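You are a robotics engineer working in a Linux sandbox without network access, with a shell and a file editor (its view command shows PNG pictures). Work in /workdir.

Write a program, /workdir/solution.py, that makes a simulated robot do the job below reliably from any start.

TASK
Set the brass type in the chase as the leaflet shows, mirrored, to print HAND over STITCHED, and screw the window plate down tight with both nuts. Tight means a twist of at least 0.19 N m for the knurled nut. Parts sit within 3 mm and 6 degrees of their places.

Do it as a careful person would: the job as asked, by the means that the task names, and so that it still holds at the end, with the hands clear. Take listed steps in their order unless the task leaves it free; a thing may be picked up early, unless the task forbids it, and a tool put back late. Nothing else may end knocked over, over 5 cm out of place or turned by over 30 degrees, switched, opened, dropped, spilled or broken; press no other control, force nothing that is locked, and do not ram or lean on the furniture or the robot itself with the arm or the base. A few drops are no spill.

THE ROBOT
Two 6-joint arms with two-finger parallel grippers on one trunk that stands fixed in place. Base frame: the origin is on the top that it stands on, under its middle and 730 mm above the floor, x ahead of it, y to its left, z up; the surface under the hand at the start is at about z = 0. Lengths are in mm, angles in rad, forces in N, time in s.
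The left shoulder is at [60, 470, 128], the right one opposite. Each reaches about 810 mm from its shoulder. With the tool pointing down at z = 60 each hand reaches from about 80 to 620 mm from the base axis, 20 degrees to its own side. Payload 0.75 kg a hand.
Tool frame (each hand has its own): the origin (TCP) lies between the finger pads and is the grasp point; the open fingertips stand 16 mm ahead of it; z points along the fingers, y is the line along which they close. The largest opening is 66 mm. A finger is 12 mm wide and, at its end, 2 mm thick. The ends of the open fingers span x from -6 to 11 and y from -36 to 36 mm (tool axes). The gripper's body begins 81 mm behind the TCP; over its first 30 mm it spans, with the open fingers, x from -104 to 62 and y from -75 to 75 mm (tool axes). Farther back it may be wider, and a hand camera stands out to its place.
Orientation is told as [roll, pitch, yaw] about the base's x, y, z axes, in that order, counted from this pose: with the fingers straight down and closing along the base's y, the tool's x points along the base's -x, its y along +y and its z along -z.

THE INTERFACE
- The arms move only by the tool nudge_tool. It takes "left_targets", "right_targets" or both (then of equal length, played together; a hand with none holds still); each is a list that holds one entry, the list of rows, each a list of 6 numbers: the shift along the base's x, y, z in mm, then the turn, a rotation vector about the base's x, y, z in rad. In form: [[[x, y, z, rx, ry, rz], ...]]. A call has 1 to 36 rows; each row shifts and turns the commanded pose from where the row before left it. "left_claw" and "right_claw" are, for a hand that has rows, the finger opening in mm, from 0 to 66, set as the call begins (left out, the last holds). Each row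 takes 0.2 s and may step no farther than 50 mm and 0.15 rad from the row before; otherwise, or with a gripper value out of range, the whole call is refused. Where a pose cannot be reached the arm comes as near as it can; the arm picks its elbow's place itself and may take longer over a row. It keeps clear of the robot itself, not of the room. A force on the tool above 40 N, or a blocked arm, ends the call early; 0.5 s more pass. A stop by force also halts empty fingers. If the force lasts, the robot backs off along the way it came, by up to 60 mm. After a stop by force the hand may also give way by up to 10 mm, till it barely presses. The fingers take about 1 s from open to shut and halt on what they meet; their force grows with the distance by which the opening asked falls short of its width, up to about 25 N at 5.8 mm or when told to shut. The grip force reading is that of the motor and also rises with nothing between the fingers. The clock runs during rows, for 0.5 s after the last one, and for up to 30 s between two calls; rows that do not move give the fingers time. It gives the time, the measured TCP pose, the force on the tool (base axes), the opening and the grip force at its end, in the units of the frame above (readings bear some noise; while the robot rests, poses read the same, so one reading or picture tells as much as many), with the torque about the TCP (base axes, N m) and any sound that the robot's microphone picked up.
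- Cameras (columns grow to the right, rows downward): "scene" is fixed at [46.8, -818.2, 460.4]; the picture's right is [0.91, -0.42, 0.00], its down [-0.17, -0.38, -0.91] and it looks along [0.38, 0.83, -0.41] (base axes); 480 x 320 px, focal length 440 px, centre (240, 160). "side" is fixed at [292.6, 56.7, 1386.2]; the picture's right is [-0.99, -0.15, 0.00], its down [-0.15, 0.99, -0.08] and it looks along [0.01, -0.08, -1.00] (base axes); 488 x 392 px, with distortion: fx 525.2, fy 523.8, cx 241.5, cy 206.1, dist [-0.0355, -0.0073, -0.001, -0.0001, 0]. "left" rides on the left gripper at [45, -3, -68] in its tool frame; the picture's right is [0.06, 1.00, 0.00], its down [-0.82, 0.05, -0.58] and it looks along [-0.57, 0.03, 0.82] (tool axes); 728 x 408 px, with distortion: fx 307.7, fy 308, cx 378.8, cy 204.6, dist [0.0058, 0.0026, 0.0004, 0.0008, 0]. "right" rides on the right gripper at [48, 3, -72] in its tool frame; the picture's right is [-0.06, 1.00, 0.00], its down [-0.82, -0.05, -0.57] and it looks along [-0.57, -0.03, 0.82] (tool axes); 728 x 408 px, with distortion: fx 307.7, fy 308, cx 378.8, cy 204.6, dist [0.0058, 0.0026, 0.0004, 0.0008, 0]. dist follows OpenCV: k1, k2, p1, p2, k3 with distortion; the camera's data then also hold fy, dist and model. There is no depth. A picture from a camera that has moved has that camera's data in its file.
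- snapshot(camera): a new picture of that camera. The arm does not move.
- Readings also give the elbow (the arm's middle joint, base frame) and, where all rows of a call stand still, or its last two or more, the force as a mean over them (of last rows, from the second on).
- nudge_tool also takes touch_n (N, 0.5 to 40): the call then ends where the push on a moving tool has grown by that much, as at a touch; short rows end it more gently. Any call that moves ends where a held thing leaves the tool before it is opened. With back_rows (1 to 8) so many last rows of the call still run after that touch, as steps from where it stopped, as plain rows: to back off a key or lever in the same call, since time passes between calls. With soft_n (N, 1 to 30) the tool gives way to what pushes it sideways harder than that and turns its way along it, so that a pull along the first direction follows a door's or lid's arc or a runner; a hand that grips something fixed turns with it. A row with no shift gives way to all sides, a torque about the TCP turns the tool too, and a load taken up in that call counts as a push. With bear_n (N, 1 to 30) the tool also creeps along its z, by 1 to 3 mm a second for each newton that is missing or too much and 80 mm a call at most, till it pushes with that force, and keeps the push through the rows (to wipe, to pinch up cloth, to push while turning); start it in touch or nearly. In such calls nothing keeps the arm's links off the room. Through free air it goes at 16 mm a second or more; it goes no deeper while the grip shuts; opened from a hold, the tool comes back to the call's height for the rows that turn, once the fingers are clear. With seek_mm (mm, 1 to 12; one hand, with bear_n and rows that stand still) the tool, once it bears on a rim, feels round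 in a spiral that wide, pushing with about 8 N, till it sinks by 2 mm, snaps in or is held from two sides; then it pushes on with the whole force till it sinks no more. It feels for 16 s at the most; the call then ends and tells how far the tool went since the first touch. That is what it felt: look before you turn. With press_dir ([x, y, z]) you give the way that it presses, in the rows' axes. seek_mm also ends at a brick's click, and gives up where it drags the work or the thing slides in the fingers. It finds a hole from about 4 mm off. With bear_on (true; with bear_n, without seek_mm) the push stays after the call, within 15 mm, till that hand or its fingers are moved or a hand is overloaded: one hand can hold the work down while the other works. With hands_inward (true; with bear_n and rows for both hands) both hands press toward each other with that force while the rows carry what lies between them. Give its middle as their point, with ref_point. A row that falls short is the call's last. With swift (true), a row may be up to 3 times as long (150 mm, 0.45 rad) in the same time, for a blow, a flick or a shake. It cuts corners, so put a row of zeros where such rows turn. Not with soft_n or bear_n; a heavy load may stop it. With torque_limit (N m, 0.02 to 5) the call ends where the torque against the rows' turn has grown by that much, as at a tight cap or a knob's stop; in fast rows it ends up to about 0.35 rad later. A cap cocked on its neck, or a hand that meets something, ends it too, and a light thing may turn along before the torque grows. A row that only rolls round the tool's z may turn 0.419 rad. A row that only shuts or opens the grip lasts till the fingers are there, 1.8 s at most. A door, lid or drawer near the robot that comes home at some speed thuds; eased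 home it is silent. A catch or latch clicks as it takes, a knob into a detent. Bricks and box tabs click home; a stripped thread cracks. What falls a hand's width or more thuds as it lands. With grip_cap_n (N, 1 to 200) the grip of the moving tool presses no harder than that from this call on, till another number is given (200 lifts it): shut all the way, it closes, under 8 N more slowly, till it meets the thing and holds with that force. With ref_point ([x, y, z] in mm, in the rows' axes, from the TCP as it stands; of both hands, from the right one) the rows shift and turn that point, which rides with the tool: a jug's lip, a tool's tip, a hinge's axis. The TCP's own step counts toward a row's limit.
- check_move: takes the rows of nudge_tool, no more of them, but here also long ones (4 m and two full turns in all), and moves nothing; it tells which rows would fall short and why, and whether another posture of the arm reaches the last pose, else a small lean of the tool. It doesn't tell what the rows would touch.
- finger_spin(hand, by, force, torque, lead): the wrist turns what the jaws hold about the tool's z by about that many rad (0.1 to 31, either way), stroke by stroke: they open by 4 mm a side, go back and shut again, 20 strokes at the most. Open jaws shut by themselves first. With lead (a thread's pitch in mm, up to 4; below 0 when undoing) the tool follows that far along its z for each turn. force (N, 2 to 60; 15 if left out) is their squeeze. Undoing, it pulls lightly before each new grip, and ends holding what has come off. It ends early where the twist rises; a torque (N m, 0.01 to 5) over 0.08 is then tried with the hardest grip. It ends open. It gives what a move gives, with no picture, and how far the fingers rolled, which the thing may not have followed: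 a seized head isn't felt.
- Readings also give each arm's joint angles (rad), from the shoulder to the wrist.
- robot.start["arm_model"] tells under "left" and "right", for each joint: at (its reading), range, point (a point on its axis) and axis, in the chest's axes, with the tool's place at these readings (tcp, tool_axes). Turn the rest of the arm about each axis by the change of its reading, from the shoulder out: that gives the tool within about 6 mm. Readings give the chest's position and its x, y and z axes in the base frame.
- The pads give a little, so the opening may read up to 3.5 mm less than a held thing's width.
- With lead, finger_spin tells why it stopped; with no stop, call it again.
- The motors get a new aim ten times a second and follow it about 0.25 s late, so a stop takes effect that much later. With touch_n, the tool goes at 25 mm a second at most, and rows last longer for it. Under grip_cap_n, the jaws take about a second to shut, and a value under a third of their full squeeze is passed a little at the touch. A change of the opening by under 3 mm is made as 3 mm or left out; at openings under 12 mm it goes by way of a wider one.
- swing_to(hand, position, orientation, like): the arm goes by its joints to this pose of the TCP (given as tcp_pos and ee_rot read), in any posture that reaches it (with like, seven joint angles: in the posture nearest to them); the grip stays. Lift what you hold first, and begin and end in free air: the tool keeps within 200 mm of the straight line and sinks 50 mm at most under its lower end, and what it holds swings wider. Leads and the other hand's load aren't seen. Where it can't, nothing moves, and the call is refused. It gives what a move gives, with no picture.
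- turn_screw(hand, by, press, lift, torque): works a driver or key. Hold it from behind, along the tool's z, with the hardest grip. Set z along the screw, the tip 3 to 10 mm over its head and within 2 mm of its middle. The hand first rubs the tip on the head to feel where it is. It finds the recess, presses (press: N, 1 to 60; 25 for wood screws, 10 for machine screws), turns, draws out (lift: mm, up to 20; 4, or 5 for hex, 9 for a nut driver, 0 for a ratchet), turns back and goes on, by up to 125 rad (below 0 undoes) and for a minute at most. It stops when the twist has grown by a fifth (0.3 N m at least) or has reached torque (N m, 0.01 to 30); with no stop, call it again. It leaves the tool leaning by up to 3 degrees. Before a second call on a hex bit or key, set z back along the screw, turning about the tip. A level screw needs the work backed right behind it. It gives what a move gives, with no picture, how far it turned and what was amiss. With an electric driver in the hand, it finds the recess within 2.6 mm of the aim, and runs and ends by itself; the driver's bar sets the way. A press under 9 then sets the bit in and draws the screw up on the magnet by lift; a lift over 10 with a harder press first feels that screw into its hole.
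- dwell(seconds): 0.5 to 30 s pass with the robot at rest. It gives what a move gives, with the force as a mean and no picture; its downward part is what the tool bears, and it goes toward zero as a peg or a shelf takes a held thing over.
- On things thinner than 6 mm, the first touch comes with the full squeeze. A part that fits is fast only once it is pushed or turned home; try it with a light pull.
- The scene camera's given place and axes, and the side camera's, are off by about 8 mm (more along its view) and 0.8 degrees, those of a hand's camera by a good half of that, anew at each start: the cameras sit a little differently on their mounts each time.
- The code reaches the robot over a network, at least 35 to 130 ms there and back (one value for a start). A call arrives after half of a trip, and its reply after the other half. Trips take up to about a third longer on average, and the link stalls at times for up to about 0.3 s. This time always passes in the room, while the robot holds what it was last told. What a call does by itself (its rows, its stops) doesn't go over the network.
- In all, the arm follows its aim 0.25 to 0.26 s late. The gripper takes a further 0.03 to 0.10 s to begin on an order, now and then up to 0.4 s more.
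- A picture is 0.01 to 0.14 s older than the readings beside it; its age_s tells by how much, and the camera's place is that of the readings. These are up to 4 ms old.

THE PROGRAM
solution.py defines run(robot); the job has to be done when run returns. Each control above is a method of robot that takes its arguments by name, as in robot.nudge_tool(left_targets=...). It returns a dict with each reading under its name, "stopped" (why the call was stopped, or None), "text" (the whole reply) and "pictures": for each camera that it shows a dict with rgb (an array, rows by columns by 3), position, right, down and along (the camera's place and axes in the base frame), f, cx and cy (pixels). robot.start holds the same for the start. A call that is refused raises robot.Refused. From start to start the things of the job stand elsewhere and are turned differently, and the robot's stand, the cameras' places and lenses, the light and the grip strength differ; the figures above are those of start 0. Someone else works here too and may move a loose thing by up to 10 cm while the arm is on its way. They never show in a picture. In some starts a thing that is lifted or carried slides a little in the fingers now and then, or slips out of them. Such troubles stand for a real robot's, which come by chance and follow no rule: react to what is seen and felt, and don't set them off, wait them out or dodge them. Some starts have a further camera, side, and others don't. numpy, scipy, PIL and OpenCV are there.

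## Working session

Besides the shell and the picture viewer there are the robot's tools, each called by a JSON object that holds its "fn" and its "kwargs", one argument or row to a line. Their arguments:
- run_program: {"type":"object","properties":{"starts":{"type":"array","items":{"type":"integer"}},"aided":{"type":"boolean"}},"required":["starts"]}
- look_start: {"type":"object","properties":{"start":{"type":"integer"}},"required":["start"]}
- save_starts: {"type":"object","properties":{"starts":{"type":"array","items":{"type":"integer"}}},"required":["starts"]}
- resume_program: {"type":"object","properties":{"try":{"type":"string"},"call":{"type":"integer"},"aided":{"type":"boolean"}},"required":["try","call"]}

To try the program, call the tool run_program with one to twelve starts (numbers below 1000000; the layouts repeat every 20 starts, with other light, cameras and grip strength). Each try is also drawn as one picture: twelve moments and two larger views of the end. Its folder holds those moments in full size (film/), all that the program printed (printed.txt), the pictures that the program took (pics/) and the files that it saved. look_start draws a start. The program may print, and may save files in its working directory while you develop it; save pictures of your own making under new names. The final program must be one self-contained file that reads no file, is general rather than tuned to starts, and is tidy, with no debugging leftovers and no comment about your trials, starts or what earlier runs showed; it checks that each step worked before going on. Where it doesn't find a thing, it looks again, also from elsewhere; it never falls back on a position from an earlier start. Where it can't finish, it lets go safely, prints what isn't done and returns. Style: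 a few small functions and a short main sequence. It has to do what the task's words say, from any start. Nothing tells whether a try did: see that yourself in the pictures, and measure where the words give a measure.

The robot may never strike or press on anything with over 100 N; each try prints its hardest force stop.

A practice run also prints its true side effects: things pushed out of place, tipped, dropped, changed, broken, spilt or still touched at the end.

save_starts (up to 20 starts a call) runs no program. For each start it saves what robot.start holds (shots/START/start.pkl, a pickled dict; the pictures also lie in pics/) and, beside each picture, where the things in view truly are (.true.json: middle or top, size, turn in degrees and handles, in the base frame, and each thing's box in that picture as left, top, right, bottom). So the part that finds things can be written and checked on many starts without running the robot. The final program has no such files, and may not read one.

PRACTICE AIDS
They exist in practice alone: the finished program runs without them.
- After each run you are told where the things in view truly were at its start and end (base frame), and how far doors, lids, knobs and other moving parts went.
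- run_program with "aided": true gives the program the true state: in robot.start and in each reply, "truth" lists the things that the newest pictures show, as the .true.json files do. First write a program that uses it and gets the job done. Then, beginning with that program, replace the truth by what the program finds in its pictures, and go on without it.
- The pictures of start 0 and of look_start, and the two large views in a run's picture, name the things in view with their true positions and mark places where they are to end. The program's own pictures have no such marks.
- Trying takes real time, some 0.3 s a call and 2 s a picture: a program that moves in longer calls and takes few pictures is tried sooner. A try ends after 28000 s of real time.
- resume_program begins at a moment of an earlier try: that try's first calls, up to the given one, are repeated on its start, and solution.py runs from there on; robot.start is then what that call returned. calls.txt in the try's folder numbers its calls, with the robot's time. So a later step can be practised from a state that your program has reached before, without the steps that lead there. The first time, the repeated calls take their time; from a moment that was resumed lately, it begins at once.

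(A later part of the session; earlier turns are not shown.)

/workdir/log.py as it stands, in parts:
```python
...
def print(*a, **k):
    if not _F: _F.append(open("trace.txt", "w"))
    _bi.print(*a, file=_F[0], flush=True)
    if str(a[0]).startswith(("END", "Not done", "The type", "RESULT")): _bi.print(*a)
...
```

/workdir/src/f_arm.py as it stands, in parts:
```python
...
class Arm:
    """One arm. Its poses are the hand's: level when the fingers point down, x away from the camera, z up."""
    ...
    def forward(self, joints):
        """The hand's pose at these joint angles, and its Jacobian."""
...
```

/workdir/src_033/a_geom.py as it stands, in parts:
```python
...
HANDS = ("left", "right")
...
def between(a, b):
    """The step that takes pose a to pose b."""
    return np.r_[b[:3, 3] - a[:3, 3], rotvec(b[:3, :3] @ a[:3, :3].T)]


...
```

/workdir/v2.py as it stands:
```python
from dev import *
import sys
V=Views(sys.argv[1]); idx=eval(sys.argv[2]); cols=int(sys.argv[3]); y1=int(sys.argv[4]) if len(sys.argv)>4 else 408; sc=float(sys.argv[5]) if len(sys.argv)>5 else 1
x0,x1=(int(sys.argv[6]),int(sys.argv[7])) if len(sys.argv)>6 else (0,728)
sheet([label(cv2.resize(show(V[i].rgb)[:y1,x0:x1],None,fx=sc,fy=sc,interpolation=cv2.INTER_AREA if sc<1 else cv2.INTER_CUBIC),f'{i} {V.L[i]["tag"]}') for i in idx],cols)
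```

{"fn": "run_program", "kwargs": {
  "starts": [4,6,8,18,14,15,16,5,27,32,31,33],
  "aided": true
}}

```text
start 4: the program ran to its end; ended at 1384 s after 1324 calls; force stops 1, the hardest at 48 N; side effects: none; picture: runs/035_start4/film.png
truly, at the start (base frame, mm): type chase middle [250.0, 46.0, 29.0], turned -90.0 degrees; letter a block middle [254.0, 375.0, 27.0], turned -90.0 degrees; letter c block middle [310.0, 282.0, 27.0], turned -136.0 degrees; letter d block middle [365.0, 225.0, 27.0], turned -54.0 degrees; letter d block middle [321.0, 139.0, 27.0], turned -101.0 degrees; letter h block middle [366.0, 277.0, 27.0], turned 24.0 degrees; letter h block middle [187.0, 259.0, 27.0], turned 123.0 degrees; letter i block middle [339.0, 76.0, 27.0], turned -172.0 degrees; letter n block middle [330.0, -146.0, 27.0], turned 17.0 degrees; letter s block middle [314.0, -33.0, 27.0], turned 74.0 degrees; letter t block middle [384.0, -213.0, 27.0], turned -138.0 degrees; letter t block middle [363.0, -296.0, 27.0], turned -47.0 degrees; blank spacing block middle [378.0, -7.0, 25.0], turned 22.0 degrees; blank spacing block middle [210.0, -112.0, 25.0], turned 71.0 degrees; lozenge block middle [282.0, -274.0, 27.0], turned 1.0 degrees; lozenge block middle [226.0, -177.0, 27.0], turned -23.0 degrees
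truly, at the end (base frame, mm): type chase middle [257.0, 63.0, 29.0], turned -90.0 degrees; letter a block middle [274.0, 54.0, 37.0], turned -90.0 degrees; letter c block middle [239.0, 69.0, 37.0], turned -90.0 degrees; letter d block middle [275.0, 84.0, 37.0], turned -90.0 degrees; letter d block middle [239.0, 114.0, 37.0], turned -90.0 degrees; letter e block middle [239.0, 99.0, 37.0], turned -90.0 degrees; letter h block middle [274.0, 39.0, 37.0], turned -90.0 degrees; letter h block middle [239.0, 84.0, 37.0], turned 90.0 degrees; letter i block middle [239.0, 40.0, 37.0], turned 90.0 degrees; letter n block middle [274.0, 69.0, 37.0], turned -90.0 degrees; letter s block middle [238.0, 10.0, 37.0], turned -90.0 degrees; letter t block middle [239.0, 25.0, 37.0], turned -90.0 degrees; letter t block middle [239.0, 55.0, 37.0], turned -90.0 degrees; blank spacing block middle [274.0, 10.0, 35.0], turned -90.0 degrees; blank spacing block middle [275.0, 114.0, 35.0], turned -90.0 degrees; lozenge block middle [275.0, 99.0, 37.0], turned -90.0 degrees
The type is set and both nuts are tight.
END t=1384 calls 936 views 344 real 2790 cpu 131 mem 355

start 6: the program ran to its end; ended at 1141 s after 990 calls; force stops 0; side effects: none; picture: runs/035_start6/film.png
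truly, at the start (base frame, mm): type chase middle [250.0, 46.0, 29.0], turned -90.0 degrees; letter a block middle [302.0, 390.0, 27.0], turned -23.0 degrees; letter c block middle [219.0, 291.0, 27.0], turned 129.0 degrees; letter d block middle [326.0, 190.0, 27.0], turned 12.0 degrees; letter d block middle [353.0, 79.0, 27.0], turned 91.0 degrees; letter e block middle [208.0, 332.0, 27.0], turned -62.0 degrees; letter h block middle [345.0, 286.0, 27.0], turned 69.0 degrees; letter h block middle [376.0, 35.0, 27.0], turned 135.0 degrees; letter i block middle [259.0, 212.0, 27.0], turned 44.0 degrees; letter n block middle [372.0, -159.0, 27.0], turned 109.0 degrees; letter s block middle [377.0, 115.0, 27.0], turned 135.0 degrees; letter t block middle [357.0, -231.0, 27.0], turned -123.0 degrees; letter t block middle [347.0, -316.0, 12.0], turned -86.0 degrees; blank spacing block middle [377.0, -2.0, 25.0], turned -10.0 degrees; blank spacing block middle [330.0, 118.0, 25.0], turned -133.0 degrees; lozenge block middle [268.0, -182.0, 27.0], turned 63.0 degrees
truly, at the end (base frame, mm): type chase middle [249.0, 42.0, 29.0], turned -91.0 degrees; letter a block middle [266.0, 34.0, 37.0], turned -91.0 degrees; letter c block middle [231.0, 49.0, 37.0], turned -91.0 degrees; letter d block middle [231.0, 94.0, 37.0], turned -91.0 degrees; letter d block middle [267.0, 64.0, 37.0], turned -91.0 degrees; letter e block middle [231.0, 79.0, 37.0], turned -91.0 degrees; letter h block middle [231.0, 64.0, 37.0], turned 89.0 degrees; letter h block middle [266.0, 19.0, 37.0], turned 89.0 degrees; letter i block middle [230.0, 20.0, 37.0], turned 89.0 degrees; letter n block middle [267.0, 49.0, 37.0], turned -91.0 degrees; letter s block middle [230.0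, -10.0, 37.0], turned -91.0 degrees; letter t block middle [230.0, 5.0, 37.0], turned -91.0 degrees; letter t block middle [231.0, 35.0, 37.0], turned -91.0 degrees; blank spacing block middle [266.0, -11.0, 35.0], turned -91.0 degrees; blank spacing block middle [267.0, 94.0, 35.0], turned -91.0 degrees; lozenge block middle [266.0, 4.0, 37.0], turned -91.0 degrees
The type is set and both nuts are tight.
END t=1141 calls 720 views 252 real 2083 cpu 97 mem 330

start 8: the program ran to its end; ended at 2011 s after 1924 calls; force stops 0; side effects: none; picture: runs/035_start8/film.png
truly, at the start (base frame, mm): type chase middle [243.0, 41.0, 29.0], turned -87.0 degrees; letter a block middle [234.0, 376.0, 27.0], turned -169.0 degrees; letter c block middle [317.0, 304.0, 27.0], turned -95.0 degrees; letter d block middle [345.0, 84.0, 27.0], turned 81.0 degrees; letter d block middle [375.0, 8.0, 27.0], turned 107.0 degrees; letter e block middle [303.0, 345.0, 27.0], turned -157.0 degrees; letter h block middle [226.0, 298.0, 27.0], turned 40.0 degrees; letter h block middle [317.0, 245.0, 27.0], turned -45.0 degrees; letter i block middle [339.0, -89.0, 27.0], turned 174.0 degrees; letter n block middle [368.0, -135.0, 27.0], turned 109.0 degrees; letter s block middle [364.0, -32.0, 27.0], turned 47.0 degrees; letter t block middle [384.0, -200.0, 27.0], turned 5.0 degrees; letter t block middle [377.0, -264.0, 27.0], turned -156.0 degrees; blank spacing block middle [309.0, -18.0, 25.0], turned -96.0 degrees; blank spacing block middle [199.0, -102.0, 25.0], turned 101.0 degrees; lozenge block middle [226.0, -223.0, 27.0], turned -87.0 degrees
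truly, at the end (base frame, mm): type chase middle [245.0, 37.0, 29.0], turned -87.0 degrees; letter a block middle [263.0, 30.0, 39.0], turned -87.0 degrees; letter c block middle [216.0, 42.0, 39.0], turned -87.0 degrees; letter d block middle [261.0, 60.0, 39.0], turned -87.0 degrees; letter d block middle [212.0, 87.0, 39.0], turned -87.0 degrees; letter e block middle [215.0, 72.0, 39.0], turned -87.0 degrees; letter h block middle [216.0, 57.0, 38.0], turned 93.0 degrees; letter h block middle [263.0, 15.0, 39.0], turned -87.0 degrees; letter i block middle [218.0, 12.0, 38.0], turned 93.0 degrees; letter n block middle [262.0, 45.0, 39.0], turned 93.0 degrees; letter s block middle [230.0, -17.0, 37.0], turned -87.0 degrees; letter t block middle [214.0, 27.0, 38.0], turned -87.0 degrees; letter t block middle [219.0, -2.0, 38.0], turned -87.0 degrees; blank spacing block middle [260.0, 91.0, 35.0], turned -87.0 degrees; blank spacing block middle [266.0, -15.0, 35.0], turned -87.0 degrees; lozenge block middle [261.0, 74.0, 39.0], turned -87.0 degrees
Not done: DEV TIME CAP. Still to mount: plate, nut, nut.
END t=2011 calls 1176 views 720 real 3731 cpu 353 mem 379

start 18: the program ran to its end; ended at 941 s after 835 calls; force stops 0; side effects: none; picture: runs/035_start18/film.png
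truly, at the start (base frame, mm): type chase middle [250.0, 38.0, 29.0], turned -92.0 degrees; letter a block middle [365.0, 292.0, 27.0], turned 164.0 degrees; letter c block middle [238.0, 397.0, 12.0], turned -83.0 degrees; letter d block middle [329.0, -52.0, 27.0], turned 85.0 degrees; letter d block middle [389.0, 218.0, 27.0], turned 47.0 degrees; letter e block middle [326.0, 360.0, 27.0], turned 86.0 degrees; letter h block middle [259.0, 296.0, 27.0], turned -154.0 degrees; letter h block middle [338.0, 170.0, 27.0], turned 8.0 degrees; letter i block middle [330.0, 206.0, 27.0], turned -36.0 degrees; letter n block middle [322.0, 53.0, 27.0], turned 8.0 degrees; letter s block middle [215.0, -171.0, 27.0], turned -161.0 degrees; letter t block middle [227.0, -240.0, 27.0], turned -125.0 degrees; letter t block middle [297.0, -291.0, 27.0], turned 155.0 degrees; blank spacing block middle [365.0, 65.0, 25.0], turned 15.0 degrees; blank spacing block middle [315.0, -112.0, 25.0], turned -7.0 degrees; lozenge block middle [212.0, -308.0, 27.0], turned 66.0 degrees
truly, at the end (base frame, mm): type chase middle [251.0, 37.0, 29.0], turned -94.0 degrees; letter a block middle [268.0, 28.0, 37.0], turned -94.0 degrees; letter c block middle [233.0, 45.0, 37.0], turned -94.0 degrees; letter d block middle [270.0, 58.0, 37.0], turned -94.0 degrees; letter d block middle [236.0, 90.0, 37.0], turned -94.0 degrees; letter e block middle [235.0, 75.0, 37.0], turned -94.0 degrees; letter h block middle [234.0, 60.0, 37.0], turned 86.0 degrees; letter h block middle [267.0, 13.0, 37.0], turned -94.0 degrees; letter i block middle [231.0, 15.0, 37.0], turned -94.0 degrees; letter n block middle [269.0, 43.0, 37.0], turned -94.0 degrees; letter s block middle [230.0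, -14.0, 37.0], turned -94.0 degrees; letter t block middle [231.0, 1.0, 37.0], turned -94.0 degrees; letter t block middle [232.0, 30.0, 37.0], turned -94.0 degrees; blank spacing block middle [272.0, 88.0, 35.0], turned -94.0 degrees; blank spacing block middle [266.0, -17.0, 35.0], turned -94.0 degrees; lozenge block middle [271.0, 73.0, 37.0], turned -94.0 degrees
The type is set and both nuts are tight.
END t=941 calls 599 views 218 real 1791 cpu 83 mem 324

start 14: the program ran to its end; ended at 1110 s after 948 calls; force stops 0; side effects: none; picture: runs/035_start14/film.png
truly, at the start (base frame, mm): type chase middle [341.0, 44.0, 29.0], turned -91.0 degrees; letter a block middle [413.0, 324.0, 27.0], turned 25.0 degrees; letter c block middle [416.0, 364.0, 27.0], turned 1.0 degrees; letter d block middle [442.0, 223.0, 27.0], turned -167.0 degrees; letter d block middle [338.0, 229.0, 27.0], turned -31.0 degrees; letter e block middle [369.0, 360.0, 27.0], turned -26.0 degrees; letter h block middle [377.0, 412.0, 7.0], turned 87.0 degrees; letter h block middle [421.0, 257.0, 27.0], turned 79.0 degrees; letter i block middle [447.0, 150.0, 27.0], turned 88.0 degrees; letter n block middle [404.0, -117.0, 27.0], turned -95.0 degrees; letter s block middle [462.0, -81.0, 27.0], turned -57.0 degrees; letter t block middle [438.0, -211.0, 27.0], turned -121.0 degrees; letter t block middle [430.0, -270.0, 27.0], turned 77.0 degrees; blank spacing block middle [406.0, -171.0, 25.0], turned -1.0 degrees; blank spacing block middle [451.0, 30.0, 25.0], turned 91.0 degrees; lozenge block middle [366.0, -179.0, 27.0], turned -34.0 degrees
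truly, at the end (base frame, mm): type chase middle [340.0, 40.0, 29.0], turned -94.0 degrees; letter a block middle [358.0, 31.0, 37.0], turned -94.0 degrees; letter c block middle [323.0, 48.0, 37.0], turned -94.0 degrees; letter d block middle [360.0, 60.0, 37.0], turned -94.0 degrees; letter d block middle [326.0, 93.0, 37.0], turned -94.0 degrees; letter e block middle [325.0, 78.0, 37.0], turned -94.0 degrees; letter h block middle [324.0, 63.0, 37.0], turned 86.0 degrees; letter h block middle [357.0, 16.0, 37.0], turned 86.0 degrees; letter i block middle [321.0, 18.0, 37.0], turned 86.0 degrees; letter n block middle [359.0, 45.0, 37.0], turned -94.0 degrees; letter s block middle [319.0, -12.0, 37.0], turned -94.0 degrees; letter t block middle [320.0, 3.0, 37.0], turned -94.0 degrees; letter t block middle [322.0, 33.0, 37.0], turned -94.0 degrees; blank spacing block middle [355.0, -14.0, 35.0], turned -94.0 degrees; blank spacing block middle [362.0, 90.0, 35.0], turned 86.0 degrees; lozenge block middle [356.0, 1.0, 37.0], turned -94.0 degrees
The type is set and both nuts are tight.
END t=1110 calls 674 views 257 real 2088 cpu 104 mem 341

start 15: the program ran to its end; ended at 1133 s after 989 calls; force stops 0; side effects: none; picture: runs/035_start15/film.png
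truly, at the start (base frame, mm): type chase middle [335.0, 6.0, 29.0], turned 91.0 degrees; letter a block middle [405.0, 261.0, 27.0], turned -91.0 degrees; letter c block middle [350.0, 247.0, 27.0], turned 64.0 degrees; letter d block middle [382.0, 169.0, 27.0], turned 94.0 degrees; letter d block middle [418.0, 141.0, 27.0], turned -9.0 degrees; letter e block middle [272.0, 384.0, 7.0], turned 156.0 degrees; letter h block middle [478.0, 227.0, 27.0], turned 120.0 degrees; letter h block middle [482.0, 93.0, 27.0], turned -149.0 degrees; letter i block middle [430.0, 40.0, 27.0], turned 22.0 degrees; letter n block middle [413.0, -24.0, 27.0], turned -20.0 degrees; letter s block middle [444.0, -219.0, 27.0], turned -108.0 degrees; letter t block middle [314.0, -238.0, 27.0], turned 151.0 degrees; letter t block middle [441.0, -261.0, 27.0], turned 9.0 degrees; blank spacing block middle [430.0, -161.0, 25.0], turned 76.0 degrees; blank spacing block middle [468.0, -24.0, 25.0], turned -151.0 degrees; lozenge block middle [426.0, -313.0, 27.0], turned 130.0 degrees
truly, at the end (base frame, mm): type chase middle [334.0, 8.0, 29.0], turned 90.0 degrees; letter a block middle [316.0, 15.0, 37.0], turned 90.0 degrees; letter c block middle [352.0, 1.0, 37.0], turned 90.0 degrees; letter d block middle [316.0, -15.0, 37.0], turned 90.0 degrees; letter d block middle [352.0, -44.0, 37.0], turned 90.0 degrees; letter e block middle [352.0, -29.0, 37.0], turned 90.0 degrees; letter h block middle [352.0, -14.0, 37.0], turned -90.0 degrees; letter h block middle [316.0, 30.0, 37.0], turned -90.0 degrees; letter i block middle [351.0, 31.0, 37.0], turned 90.0 degrees; letter n block middle [316.0, 0.0, 37.0], turned 90.0 degrees; letter s block middle [351.0, 60.0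, 37.0], turned 90.0 degrees; letter t block middle [351.0, 45.0, 37.0], turned 90.0 degrees; letter t block middle [352.0, 16.0, 37.0], turned 90.0 degrees; blank spacing block middle [316.0, -45.0, 35.0], turned 90.0 degrees; blank spacing block middle [315.0, 60.0, 35.0], turned -90.0 degrees; lozenge block middle [316.0, -30.0, 37.0], turned -90.0 degrees
The type is set and both nuts are tight.
END t=1133 calls 731 views 248 real 2128 cpu 95 mem 337

start 16: the program ran to its end; ended at 1718 s after 1437 calls; force stops 0; side effects: none; picture: runs/035_start16/film.png
truly, at the start (base frame, mm): type chase middle [425.0, 28.0, 29.0], turned -106.0 degrees; letter a block middle [413.0, 364.0, 27.0], turned 27.0 degrees; letter c block middle [483.0, 296.0, 27.0], turned -76.0 degrees; letter d block middle [316.0, 158.0, 27.0], turned 68.0 degrees; letter d block middle [356.0, 203.0, 27.0], turned -83.0 degrees; letter e block middle [452.0, 378.0, 27.0], turned -31.0 degrees; letter h block middle [394.0, 317.0, 27.0], turned -135.0 degrees; letter h block middle [296.0, 251.0, 27.0], turned -162.0 degrees; letter i block middle [315.0, 25.0, 27.0], turned -119.0 degrees; letter n block middle [382.0, -165.0, 27.0], turned 35.0 degrees; letter s block middle [469.0, -128.0, 27.0], turned -46.0 degrees; letter t block middle [387.0, -246.0, 27.0], turned -52.0 degrees; letter t block middle [373.0, -291.0, 27.0], turned -58.0 degrees; blank spacing block middle [425.0, -127.0, 25.0], turned 23.0 degrees; blank spacing block middle [325.0, -164.0, 25.0], turned -90.0 degrees; lozenge block middle [430.0, -252.0, 27.0], turned -128.0 degrees
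truly, at the end (base frame, mm): type chase middle [426.0, 18.0, 29.0], turned -109.0 degrees; letter a block middle [441.0, 6.0, 37.0], turned -109.0 degrees; letter c block middle [412.0, 31.0, 37.0], turned -109.0 degrees; letter d block middle [427.0, 74.0, 37.0], turned -109.0 degrees; letter d block middle [451.0, 34.0, 37.0], turned -109.0 degrees; letter e block middle [422.0, 60.0, 37.0], turned -109.0 degrees; letter h block middle [417.0, 46.0, 37.0], turned 71.0 degrees; letter h block middle [436.0, -8.0, 37.0], turned 71.0 degrees; letter i block middle [402.0, 3.0, 37.0], turned -109.0 degrees; letter n block middle [446.0, 20.0, 37.0], turned 71.0 degrees; letter s block middle [392.0, -25.0, 37.0], turned -109.0 degrees; letter t block middle [397.0, -11.0, 37.0], turned -109.0 degrees; letter t block middle [407.0, 17.0, 37.0], turned -109.0 degrees; blank spacing block middle [461.0, 62.0, 35.0], turned 71.0 degrees; blank spacing block middle [427.0, -37.0, 35.0], turned 71.0 degrees; lozenge block middle [456.0, 48.0, 37.0], turned -109.0 degrees
The type is set and both nuts are tight.
END t=1718 calls 1041 views 392 real 3388 cpu 167 mem 346

start 5: the program ran to its end; ended at 1185 s after 1105 calls; force stops 0; side effects: none; picture: runs/035_start5/film.png
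truly, at the start (base frame, mm): type chase middle [250.0, 46.0, 29.0], turned -90.0 degrees; letter a block middle [320.0, 343.0, 27.0], turned 21.0 degrees; letter c block middle [276.0, 272.0, 27.0], turned -116.0 degrees; letter d block middle [313.0, 52.0, 27.0], turned 144.0 degrees; letter d block middle [210.0, 245.0, 27.0], turned 139.0 degrees; letter e block middle [270.0, 341.0, 27.0], turned 36.0 degrees; letter h block middle [289.0, 425.0, 9.0], turned -138.0 degrees; letter h block middle [320.0, 264.0, 27.0], turned -68.0 degrees; letter i block middle [343.0, 231.0, 27.0], turned 85.0 degrees; letter n block middle [372.0, 7.0, 27.0], turned 160.0 degrees; letter s block middle [285.0, -171.0, 27.0], turned -90.0 degrees; letter t block middle [287.0, -273.0, 27.0], turned 140.0 degrees; letter t block middle [247.0, -263.0, 27.0], turned -113.0 degrees; blank spacing block middle [317.0, -99.0, 25.0], turned -167.0 degrees; blank spacing block middle [350.0, -142.0, 25.0], turned 65.0 degrees; lozenge block middle [168.0, -326.0, 7.0], turned -106.0 degrees
truly, at the end (base frame, mm): type chase middle [250.0, 46.0, 29.0], turned -90.0 degrees; letter a block middle [268.0, 38.0, 37.0], turned -90.0 degrees; letter c block middle [232.0, 53.0, 37.0], turned -90.0 degrees; letter d block middle [268.0, 68.0, 37.0], turned -90.0 degrees; letter d block middle [232.0, 99.0, 37.0], turned -90.0 degrees; letter e block middle [232.0, 83.0, 37.0], turned -90.0 degrees; letter h block middle [232.0, 68.0, 37.0], turned -90.0 degrees; letter h block middle [268.0, 23.0, 37.0], turned -90.0 degrees; letter i block middle [232.0, 23.0, 37.0], turned 90.0 degrees; letter n block middle [268.0, 53.0, 37.0], turned 90.0 degrees; letter s block middle [232.0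, -7.0, 37.0], turned -90.0 degrees; letter t block middle [232.0, 38.0, 37.0], turned -90.0 degrees; letter t block middle [232.0, 8.0, 37.0], turned -90.0 degrees; blank spacing block middle [268.0, 98.0, 35.0], turned -90.0 degrees; blank spacing block middle [268.0, -7.0, 35.0], turned -90.0 degrees; lozenge block middle [268.0, 83.0, 37.0], turned -90.0 degrees
The type is set and both nuts are tight.
END t=1185 calls 750 views 289 real 2182 cpu 114 mem 353

start 27: the program ran to its end; ended at 1483 s after 1348 calls; force stops 1, the hardest at 40 N; side effects: none; picture: runs/035_start27/film.png
truly, at the start (base frame, mm): type chase middle [250.0, 46.0, 29.0], turned -90.0 degrees; letter a block middle [337.0, 268.0, 27.0], turned -32.0 degrees; letter c block middle [337.0, 336.0, 27.0], turned -133.0 degrees; letter d block middle [318.0, 164.0, 27.0], turned -122.0 degrees; letter d block middle [310.0, 210.0, 27.0], turned 37.0 degrees; letter e block middle [359.0, 375.0, 27.0], turned 169.0 degrees; letter h block middle [183.0, 423.0, 7.0], turned 79.0 degrees; letter h block middle [219.0, 223.0, 27.0], turned -139.0 degrees; letter i block middle [368.0, 230.0, 27.0], turned 9.0 degrees; letter n block middle [376.0, -86.0, 27.0], turned 107.0 degrees; letter s block middle [358.0, -151.0, 27.0], turned 124.0 degrees; letter t block middle [385.0, -226.0, 27.0], turned 28.0 degrees; letter t block middle [199.0, -248.0, 27.0], turned 165.0 degrees; blank spacing block middle [366.0, -29.0, 25.0], turned -20.0 degrees; blank spacing block middle [220.0, -127.0, 25.0], turned 170.0 degrees; lozenge block middle [329.0, -332.0, 9.0], turned -68.0 degrees
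truly, at the end (base frame, mm): type chase middle [249.0, 46.0, 29.0], turned -91.0 degrees; letter a block middle [267.0, 38.0, 37.0], turned -91.0 degrees; letter c block middle [232.0, 54.0, 37.0], turned -91.0 degrees; letter d block middle [268.0, 68.0, 37.0], turned -91.0 degrees; letter d block middle [232.0, 98.0, 37.0], turned -91.0 degrees; letter e block middle [232.0, 84.0, 37.0], turned -91.0 degrees; letter h block middle [232.0, 69.0, 37.0], turned 89.0 degrees; letter h block middle [267.0, 23.0, 37.0], turned -91.0 degrees; letter i block middle [231.0, 23.0, 37.0], turned -91.0 degrees; letter n block middle [267.0, 53.0, 37.0], turned -91.0 degrees; letter s block middle [230.0, -6.0, 37.0], turned -91.0 degrees; letter t block middle [231.0, 39.0, 37.0], turned -91.0 degrees; letter t block middle [230.0, 9.0, 37.0], turned -91.0 degrees; blank spacing block middle [266.0, -7.0, 35.0], turned 89.0 degrees; blank spacing block middle [268.0, 98.0, 35.0], turned 89.0 degrees; lozenge block middle [268.0, 83.0, 37.0], turned 89.0 degrees
The type is set and both nuts are tight.
END t=1482 calls 930 views 354 real 2773 cpu 147 mem 324

start 32: the program ran to its end; ended at 1168 s after 1042 calls; force stops 0; side effects: none; picture: runs/035_start32/film.png
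truly, at the start (base frame, mm): type chase middle [303.0, 10.0, 29.0], turned 92.0 degrees; letter a block middle [212.0, 353.0, 27.0], turned -29.0 degrees; letter c block middle [282.0, 392.0, 27.0], turned 107.0 degrees; letter d block middle [185.0, 238.0, 27.0], turned 44.0 degrees; letter d block middle [251.0, 212.0, 27.0], turned 72.0 degrees; letter e block middle [358.0, 358.0, 27.0], turned -20.0 degrees; letter h block middle [370.0, 320.0, 27.0], turned -163.0 degrees; letter h block middle [215.0, 93.0, 27.0], turned 113.0 degrees; letter i block middle [331.0, 185.0, 27.0], turned -12.0 degrees; letter n block middle [379.0, 135.0, 27.0], turned 19.0 degrees; letter s block middle [383.0, -45.0, 27.0], turned -15.0 degrees; letter t block middle [243.0, -251.0, 27.0], turned -127.0 degrees; letter t block middle [287.0, -233.0, 27.0], turned -93.0 degrees; blank spacing block middle [238.0, 15.0, 25.0], turned -173.0 degrees; blank spacing block middle [223.0, -53.0, 25.0], turned -55.0 degrees; lozenge block middle [235.0, -338.0, 7.0], turned 80.0 degrees
truly, at the end (base frame, mm): type chase middle [303.0, 11.0, 29.0], turned 92.0 degrees; letter a block middle [285.0, 18.0, 37.0], turned 92.0 degrees; letter c block middle [321.0, 5.0, 37.0], turned 92.0 degrees; letter d block middle [286.0, -12.0, 37.0], turned 92.0 degrees; letter d block middle [323.0, -41.0, 37.0], turned 92.0 degrees; letter e block middle [322.0, -25.0, 37.0], turned 92.0 degrees; letter h block middle [322.0, -10.0, 37.0], turned -88.0 degrees; letter h block middle [285.0, 33.0, 37.0], turned 92.0 degrees; letter i block middle [320.0, 34.0, 37.0], turned 92.0 degrees; letter n block middle [285.0, 3.0, 37.0], turned 92.0 degrees; letter s block middle [320.0, 64.0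, 37.0], turned 92.0 degrees; letter t block middle [321.0, 19.0, 37.0], turned 92.0 degrees; letter t block middle [320.0, 49.0, 37.0], turned 92.0 degrees; blank spacing block middle [284.0, 63.0, 35.0], turned -88.0 degrees; blank spacing block middle [287.0, -42.0, 35.0], turned -88.0 degrees; lozenge block middle [286.0, -27.0, 37.0], turned 92.0 degrees
The type is set and both nuts are tight.
END t=1168 calls 704 views 281 real 2188 cpu 128 mem 332

start 31: the program ran to its end; ended at 1294 s after 1113 calls; force stops 0; side effects: none; picture: runs/035_start31/film.png
truly, at the start (base frame, mm): type chase middle [250.0, -4.0, 29.0], turned -90.0 degrees; letter a block middle [343.0, 315.0, 27.0], turned -96.0 degrees; letter c block middle [186.0, 313.0, 27.0], turned 134.0 degrees; letter d block middle [360.0, 204.0, 27.0], turned -102.0 degrees; letter d block middle [382.0, 84.0, 27.0], turned 159.0 degrees; letter e block middle [333.0, 377.0, 9.0], turned -9.0 degrees; letter h block middle [331.0, 271.0, 27.0], turned 95.0 degrees; letter h block middle [219.0, 179.0, 27.0], turned -134.0 degrees; letter i block middle [349.0, 124.0, 27.0], turned 123.0 degrees; letter n block middle [368.0, -222.0, 27.0], turned -87.0 degrees; letter s block middle [317.0, -38.0, 27.0], turned 25.0 degrees; letter t block middle [378.0, -288.0, 27.0], turned 37.0 degrees; letter t block middle [325.0, -343.0, 27.0], turned 42.0 degrees; blank spacing block middle [191.0, -214.0, 25.0], turned -137.0 degrees; blank spacing block middle [328.0, -195.0, 25.0], turned -63.0 degrees; lozenge block middle [209.0, -343.0, 27.0], turned 102.0 degrees
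truly, at the end (base frame, mm): type chase middle [250.0, 0.0, 29.0], turned -91.0 degrees; letter a block middle [268.0, -9.0, 37.0], turned -91.0 degrees; letter c block middle [233.0, 7.0, 37.0], turned -91.0 degrees; letter d block middle [233.0, 51.0, 37.0], turned -91.0 degrees; letter d block middle [268.0, 21.0, 37.0], turned -91.0 degrees; letter e block middle [233.0, 36.0, 37.0], turned -91.0 degrees; letter h block middle [233.0, 22.0, 37.0], turned 89.0 degrees; letter h block middle [268.0, -24.0, 37.0], turned -91.0 degrees; letter i block middle [232.0, -23.0, 37.0], turned 89.0 degrees; letter n block middle [268.0, 6.0, 37.0], turned 89.0 degrees; letter s block middle [232.0, -53.0, 37.0], turned -91.0 degrees; letter t block middle [233.0, -8.0, 37.0], turned -91.0 degrees; letter t block middle [232.0, -38.0, 37.0], turned -91.0 degrees; blank spacing block middle [268.0, -53.0, 35.0], turned 89.0 degrees; blank spacing block middle [269.0, 51.0, 35.0], turned 89.0 degrees; lozenge block middle [268.0, -39.0, 37.0], turned -91.0 degrees
The type is set and both nuts are tight.
END t=1294 calls 773 views 287 real 2441 cpu 129 mem 320

start 33: the program ran to its end; ended at 1691 s after 1477 calls; force stops 0; side effects: none; picture: runs/035_start33/film.png
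truly, at the start (base frame, mm): type chase middle [254.0, 57.0, 29.0], turned -91.0 degrees; letter a block middle [376.0, 393.0, 27.0], turned 146.0 degrees; letter c block middle [331.0, 389.0, 27.0], turned 107.0 degrees; letter d block middle [377.0, 230.0, 27.0], turned 49.0 degrees; letter d block middle [356.0, 44.0, 27.0], turned 23.0 degrees; letter e block middle [275.0, 398.0, 27.0], turned 55.0 degrees; letter h block middle [359.0, 290.0, 27.0], turned -165.0 degrees; letter h block middle [261.0, 215.0, 27.0], turned 17.0 degrees; letter i block middle [204.0, 210.0, 27.0], turned -124.0 degrees; letter n block middle [387.0, -53.0, 27.0], turned -18.0 degrees; letter s block middle [242.0, -155.0, 27.0], turned 174.0 degrees; letter t block middle [361.0, -220.0, 27.0], turned 11.0 degrees; letter t block middle [323.0, -310.0, 7.0], turned 17.0 degrees; blank spacing block middle [374.0, -161.0, 25.0], turned 73.0 degrees; blank spacing block middle [371.0, 99.0, 25.0], turned 69.0 degrees; lozenge block middle [225.0, -288.0, 27.0], turned 154.0 degrees
truly, at the end (base frame, mm): type chase middle [250.0, 58.0, 29.0], turned -89.0 degrees; letter a block middle [268.0, 50.0, 37.0], turned -89.0 degrees; letter c block middle [232.0, 64.0, 37.0], turned -89.0 degrees; letter d block middle [231.0, 110.0, 37.0], turned -89.0 degrees; letter d block middle [268.0, 80.0, 37.0], turned -89.0 degrees; letter e block middle [231.0, 94.0, 37.0], turned -89.0 degrees; letter h block middle [232.0, 79.0, 37.0], turned 91.0 degrees; letter h block middle [268.0, 35.0, 37.0], turned -89.0 degrees; letter i block middle [232.0, 35.0, 37.0], turned -89.0 degrees; letter n block middle [268.0, 65.0, 37.0], turned -89.0 degrees; letter s block middle [233.0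, 5.0, 37.0], turned -89.0 degrees; letter t block middle [232.0, 50.0, 37.0], turned -89.0 degrees; letter t block middle [233.0, 20.0, 37.0], turned -89.0 degrees; blank spacing block middle [267.0, 111.0, 35.0], turned 91.0 degrees; blank spacing block middle [269.0, 5.0, 35.0], turned 91.0 degrees; lozenge block middle [267.0, 95.0, 37.0], turned -89.0 degrees
The type is set and both nuts are tight.
END t=1691 calls 1045 views 380 real 3030 cpu 151 mem 330
```

```bash
cd /workdir; cp -r src src_035; sed -n '/== D 15/,$p' runs/035_start8/trace.txt | cut -c1-150 | head -90
```

```text
== D 15  t=1016 view 264 real 1820 cpu 144
  sight v264 D [380  -4  24 101] 0.81 -> D [380   5  23 102] 0.85
  pick left skew 0.0 cost 0.40 direct 1 lean None op 28 x [-1.9  9.7 -1.5] z [-1.   1.3  9.9]
   held v268 op 13.0 off [ 1.5 -0.1  0.9 -0.2 -1.2  0.2]
    v269 [-7.1 -3.2 51.  -5.5  0.  -0.2] q 0.70 0.84/510 C [243.   29.5  29.3 -93.6] F [ 2 -5 -1]
    v270 [-6.9 -1.9  9.7 -6.9  0.4  0.6] q 0.68 0.74/395 C [240.7  29.9  28.5 -94. ] F [0 1 1]
    v271 [ 1.4  0.7  0.5 -0.2 -0.8  0.3] q 0.76 0.70/348 C [240.6  28.7  29.7 -94.2] F [ 3 -2  5]
    v272 None q 0.00 0.73/706 C [245.4  27.7  30.7 -93.6] F [ 0  0 -3]
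   IN PLACE True [ 1.1  0.3  0.5  0.6 -1.2  0. ] q 0.71/101
== plate 16  t=1057 view 273 real 1889 cpu 146
  sight v273 plate [142  18  29  93] 0.68 -> plate [143  31  29  82] 0.73
  pick left skew 0.0 cost 0.07 direct 1 lean None op 66 x [-1.4 -9.9  0.1] z [-0.6  0.2 10. ]
   held v277 op 57.2 off [ 0.9  0.1  0.5 -1.1  0.6  0.4]
    v278 [ 2.3 -5.9 43.4 -0.7  1.2  0.1] q 0.39 0.86/233 C [249.1  29.7  28.1 -93.7] F [1 0 0]
   TROUBLE stopped in row 3 (left hand): the held thing left the tool; the commanded pose is now the measured one
  sight v279 plate [254  26  16 -93] 0.00 -> None
  SEARCH ['plate'] near [253.7  26.3  16.5] view 280
survey chase [249.2  35.8  25.   13.8 -11.2 -92.2] free 222
  nut [116 231  11  -7] 1.01
  nut [ 133 -291   30    6] 1.00
  SEARCH ['plate'] near [253.7  26.3  16.5] view 300
   TROUBLE the chase was not found
  SEARCH ['plate'] near [248.4  35.8  27.6] view 320
survey chase [243.2  23.   22.1   6.3  -8.9 -86.4] free 225
  nut [101 240  18 -13] 1.01
  nut [ 135 -290   27   -2] 1.01
  SEARCH ['plate'] near [248.4  35.8  27.6] view 340
survey chase [249.2  36.   24.6  14.9 -12.1 -92. ] free 218
  nut [101 240  16  -1] 1.01
  nut [ 140 -298   20    4] 1.01
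  SEARCH ['plate'] near [248.4  35.8  27.6] view 360
   TROUBLE the chase was not found
  SEARCH ['plate'] near [248.4  35.9  27.2] view 380
survey chase [249.5  36.7  23.8  15.1 -12.5 -92.2] free 221
  nut [101 239  18 -11] 1.01
  nut [ 134 -290   27   -1] 1.00
  SEARCH ['plate'] near [248.4  35.9  27.2] view 400
survey chase [249.4  35.8  24.4  14.5 -11.7 -92. ] free 222
  nut [101 240  17  -2] 0.99
  nut [ 134 -290   26 -118] 0.99
  SEARCH ['plate'] near [248.4  35.9  27.2] view 420
   TROUBLE the chase was not found
  SEARCH ['plate'] near [248.6  35.7  26.9] view 440
survey chase [248.9  36.6  23.   14.1 -11.8 -92.3] free 224
  nut [102 241  22  -4] 1.00
  nut [ 135 -290   27   -1] 1.01
  SEARCH ['plate'] near [248.6  35.7  26.9] view 460
survey chase [249.7  35.4  24.5  14.9 -12.3 -92.1] free 219
  nut [101 241  18   0] 1.00
  nut [ 134 -290   31 -119] 1.01
  SEARCH ['plate'] near [248.6  35.7  26.9] view 480
   TROUBLE the chase was not found
  SEARCH ['plate'] near [248.9  35.4  27.1] view 500
survey chase [249.5  36.5  23.7  14.9 -12.5 -92.3] free 224
  nut [102 240  20  -6] 1.01
  nut [ 135 -290   29 -179] 1.03
  SEARCH ['plate'] near [248.9  35.4  27.1] view 520
survey chase [249.4  35.9  24.9  14.7 -12.  -92.1] free 222
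  nut [101 241  17  -4] 1.00
  nut [ 133 -291   28    2] 1.01
  SEARCH ['plate'] near [248.9  35.4  27.1] view 540
   TROUBLE the chase was not found
  SEARCH ['plate'] near [248.6  35.8  27.5] view 560
survey chase [236.8  21.4  40.4  -3.2   1.9  91.1] free 222
  nut [102 240  20  -7] 1.00
  nut [ 135 -289   26   -2] 1.00
  SEARCH ['plate'] near [248.6  35.8  27.5] view 580
survey chase [249.4  36.   24.8  14.2 -11.7 -92.1] free 221
  nut [101 241  18  -4] 0.99
  nut [ 133 -290   28   -2] 0.99
  SEARCH ['plate'] near [248.6  35.8  27.5] view 600
   TROUBLE the chase was not found
  SEARCH ['plate'] near [248.6  35.9  27.4] view 620
survey chase [249.2  36.7  23.3  14.  -11.7 -92.3] free 222
  nut [101 240  20  -8] 1.00
  nut [ 135 -289   26   -1] 1.00
  SEARCH ['plate'] near [248.6  35.9  27.4] view 640
survey chase [249.3  36.   24.7  14.5 -11.9 -92.1] free 223
  nut [101 241  17  -1] 1.00
  nut [ 133 -290   28   -1] 0.99
  SEARCH ['plate'] near [248.6  35.9  27.4] view 660
   TROUBLE the chase was not found
  SEARCH ['plate'] near [248.5  35.9  27.2] view 680
survey chase [249.1  36.7  23.2  14.  -11.7 -92.3] free 220
  nut [101 240  20  -4] 1.00
  nut [ 135 -289   25  -60] 0.99
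  SEARCH ['plate'] near [248.5  35.9  27.2] view 700
survey chase [245.8  29.8   9.1  10.2  -6.6 -85.4] free 221
  nut [101 241  16  -2] 1.01
  nut [ 133 -291   28    2] 1.01
```

View /workdir/runs/035_start8/film.png

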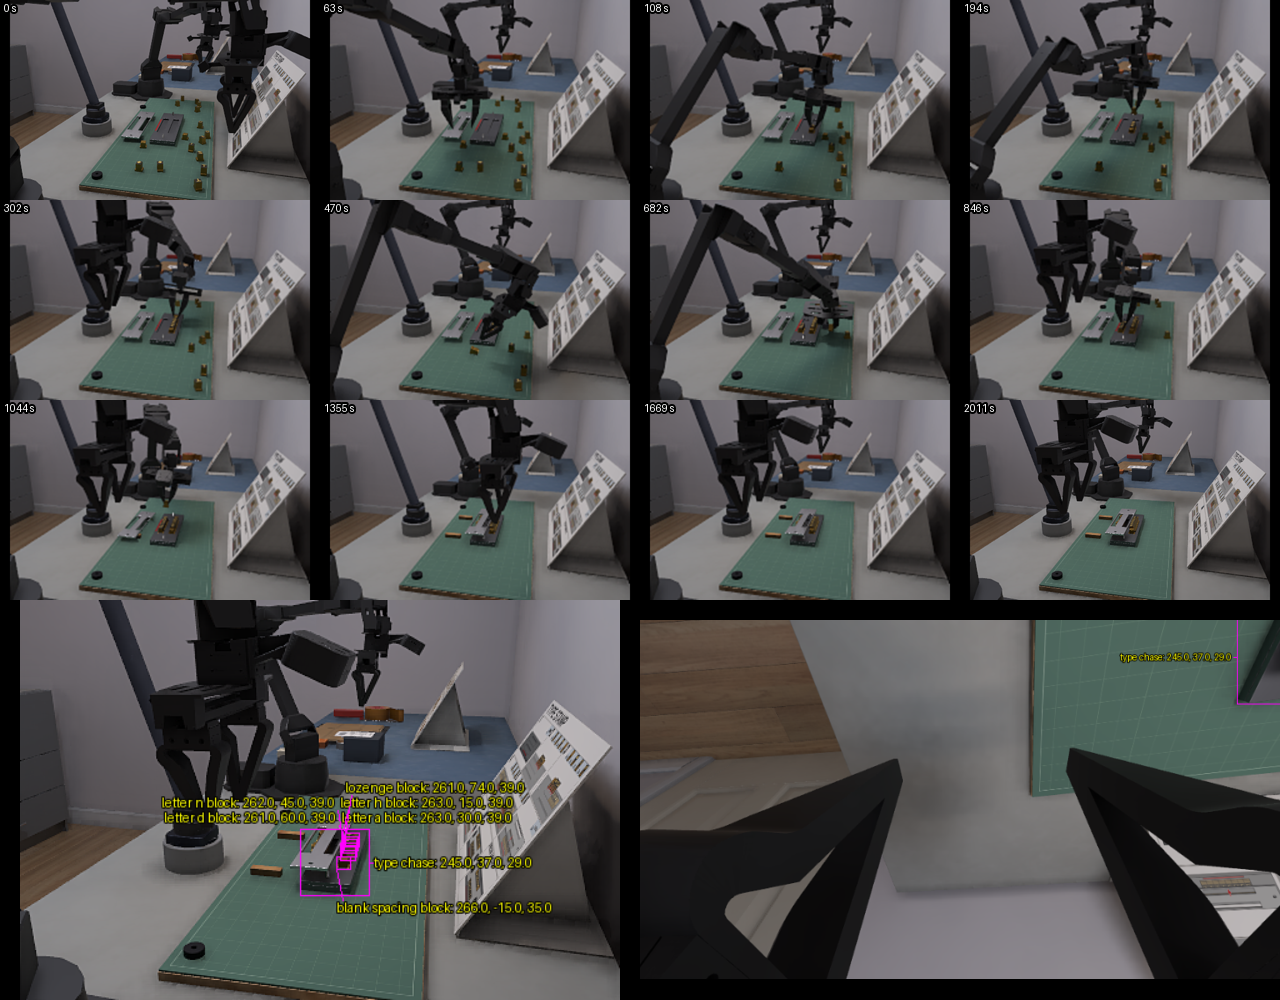

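```bash
cd /workdir && ./py v2.py 035_start8 "[276,277,278,279]" 2 408 1; cat > /tmp/a.py <<'E'
from dev import *
import sys
run='035_start8'
L=pickle.load(open(f'runs/{run}/log.pkl','rb')); R=pickle.load(open(f'runs/{run}/reads.pkl','rb'))
st=pickle.load(open('shots/0/start.pkl','rb'))
class P: start=st
A={h:Arm(P,h) for h in HANDS}
np.set_printoptions(precision=1,suppress=True,linewidth=220)
for t,h,j,aj,F,M,J,op,fn in R:
    if L[276]['t']<=t<=L[279]['t']:
        p=A[h].forward(j)[0]; a=A[h].forward(aj)[0]
        print('%.1f'%t,h[0],fn[:7].ljust(7),'p',p[:3,3],'x',p[:3,0].round(2),'z',10*p[:3,2],'aim-',between(p,a)[:3].round().astype(int),'F',np.round(F).astype(int),'op %.1f'%op)
for i in (277,278,279): print(i,L[i]['t'],[(t['name'][7:9],t['centre']) for t in L[i]['truth']])
E
./py /tmp/a.py; grep -n "left the tool" -B3 -A3 runs/035_start8/calls.txt | cut -c1-250 | head -20; grep -h "TROUBLE" runs/035_start8/trace.txt | cut -c1-100 | sort | uniq -c
```

```text
1063.7 l push    p [136.1  26.9  40.6] x [-0.1 -1.   0. ] z [-0.5  0.1 10. ] aim- [3 1 1] F [-1 -1  3] op 65.9
1065.3 l relax   p [135.1  25.8  42.4] x [-0.1 -1.   0. ] z [-0.5  0.1 10. ] aim- [ 1 -3 10] F [-1  1  0] op 57.2
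1066.6 l push    p [134.9  23.9 106.8] x [-0.1 -1.   0. ] z [-0.5  0.1 10. ] aim- [ 1 -2 25] F [ 0 -1 -3] op 57.2
1068.4 l push    p [239.9  23.2  87.4] x [-0.1 -1.  -0. ] z [-0.4 -0.2 10. ] aim- [3 0 4] F [1 0 0] op 57.2
1071.0 l push    p [253.6  26.1  67.2] x [-0.1 -1.   0. ] z [1.3 0.  9.9] aim- [ 0 -1  6] F [-1  2  0] op 2.9
1072.9 l regain  p [252.   26.4  93.5] x [-0.1 -1.  -0. ] z [ 1.4 -0.2  9.9] aim- [ 2  0 17] F [ 0  0 -2] op 23.0
1073.7 l regain  p [252.7  25.3  94.3] x [-0.1 -1.  -0. ] z [ 1.4 -0.2  9.9] aim- [ 1  1 16] F [ 1 -2  1] op 23.0
1075.0 l push    p [253.9  30.7  92.9] x [-0.1 -1.  -0. ] z [-0. -0. 10.] aim- [-1 -2 22] F [ 3 -6  0] op 65.9
277 1066.6 [('as', [245.0, 37.0, 29.0]), ('a ', [263.0, 30.0, 37.0]), ('c ', [227.0, 43.0, 37.0]), ('d ', [262.0, 59.0, 37.0]), ('d ', [225.0, 87.0, 37.0]), ('e ', [225.0, 72.0, 37.0]), ('h ', [226.0, 58.0, 37.0]), ('h ', [264.0, 15.0, 37.0]), ('i ', [228.0, 13.0, 37.0]), ('n ', [263.0, 45.0, 37.0]), ('s ', [230.0, -17.0, 37.0]), ('t ', [228.0, 28.0, 37.0]), ('t ', [229.0, -2.0, 37.0]), ('pa', [260.0, 91.0, 35.0]), ('pa', [266.0, -15.0, 35.0]), (' b', [261.0, 74.0, 37.0])]
278 1068.4 [('as', [245.0, 37.0, 29.0]), ('a ', [263.0, 30.0, 37.0]), ('c ', [227.0, 43.0, 37.0]), ('d ', [262.0, 59.0, 37.0]), ('d ', [225.0, 87.0, 37.0]), ('e ', [225.0, 72.0, 37.0]), ('h ', [226.0, 58.0, 37.0]), ('h ', [264.0, 15.0, 37.0]), ('i ', [228.0, 13.0, 37.0]), ('n ', [263.0, 45.0, 37.0]), ('s ', [230.0, -17.0, 37.0]), ('t ', [228.0, 28.0, 37.0]), ('t ', [229.0, -2.0, 37.0]), ('pa', [260.0, 91.0, 35.0]), ('pa', [266.0, -15.0, 35.0]), (' b', [261.0, 74.0, 37.0])]
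279 1075.0 [('as', [245.0, 37.0, 29.0]), ('a ', [263.0, 30.0, 39.0]), ('c ', [216.0, 42.0, 39.0]), ('d ', [261.0, 60.0, 39.0]), ('d ', [212.0, 87.0, 39.0]), ('e ', [215.0, 72.0, 39.0]), ('h ', [216.0, 57.0, 38.0]), ('h ', [263.0, 15.0, 39.0]), ('i ', [218.0, 12.0, 38.0]), ('n ', [262.0, 45.0, 39.0]), ('s ', [230.0, -17.0, 37.0]), ('t ', [214.0, 27.0, 38.0]), ('t ', [219.0, -2.0, 38.0]), ('pa', [260.0, 91.0, 35.0]), ('pa', [266.0, -15.0, 35.0]), (' b', [261.0, 74.0, 39.0])]
      1    TROUBLE None
      1    TROUBLE stopped in row 1 (right hand): the held thing left the tool; the commanded pose is now th
      1    TROUBLE stopped in row 3 (left hand): the held thing left the tool; the commanded pose is now the
      1    TROUBLE stopped in row 4 (left hand): the held thing left the tool; the commanded pose is now the
      1    TROUBLE stopped in row 5 (right hand): the held thing left the tool; the commanded pose is now th
      2    TROUBLE the chase is not where it was
      7    TROUBLE the chase was not found
```

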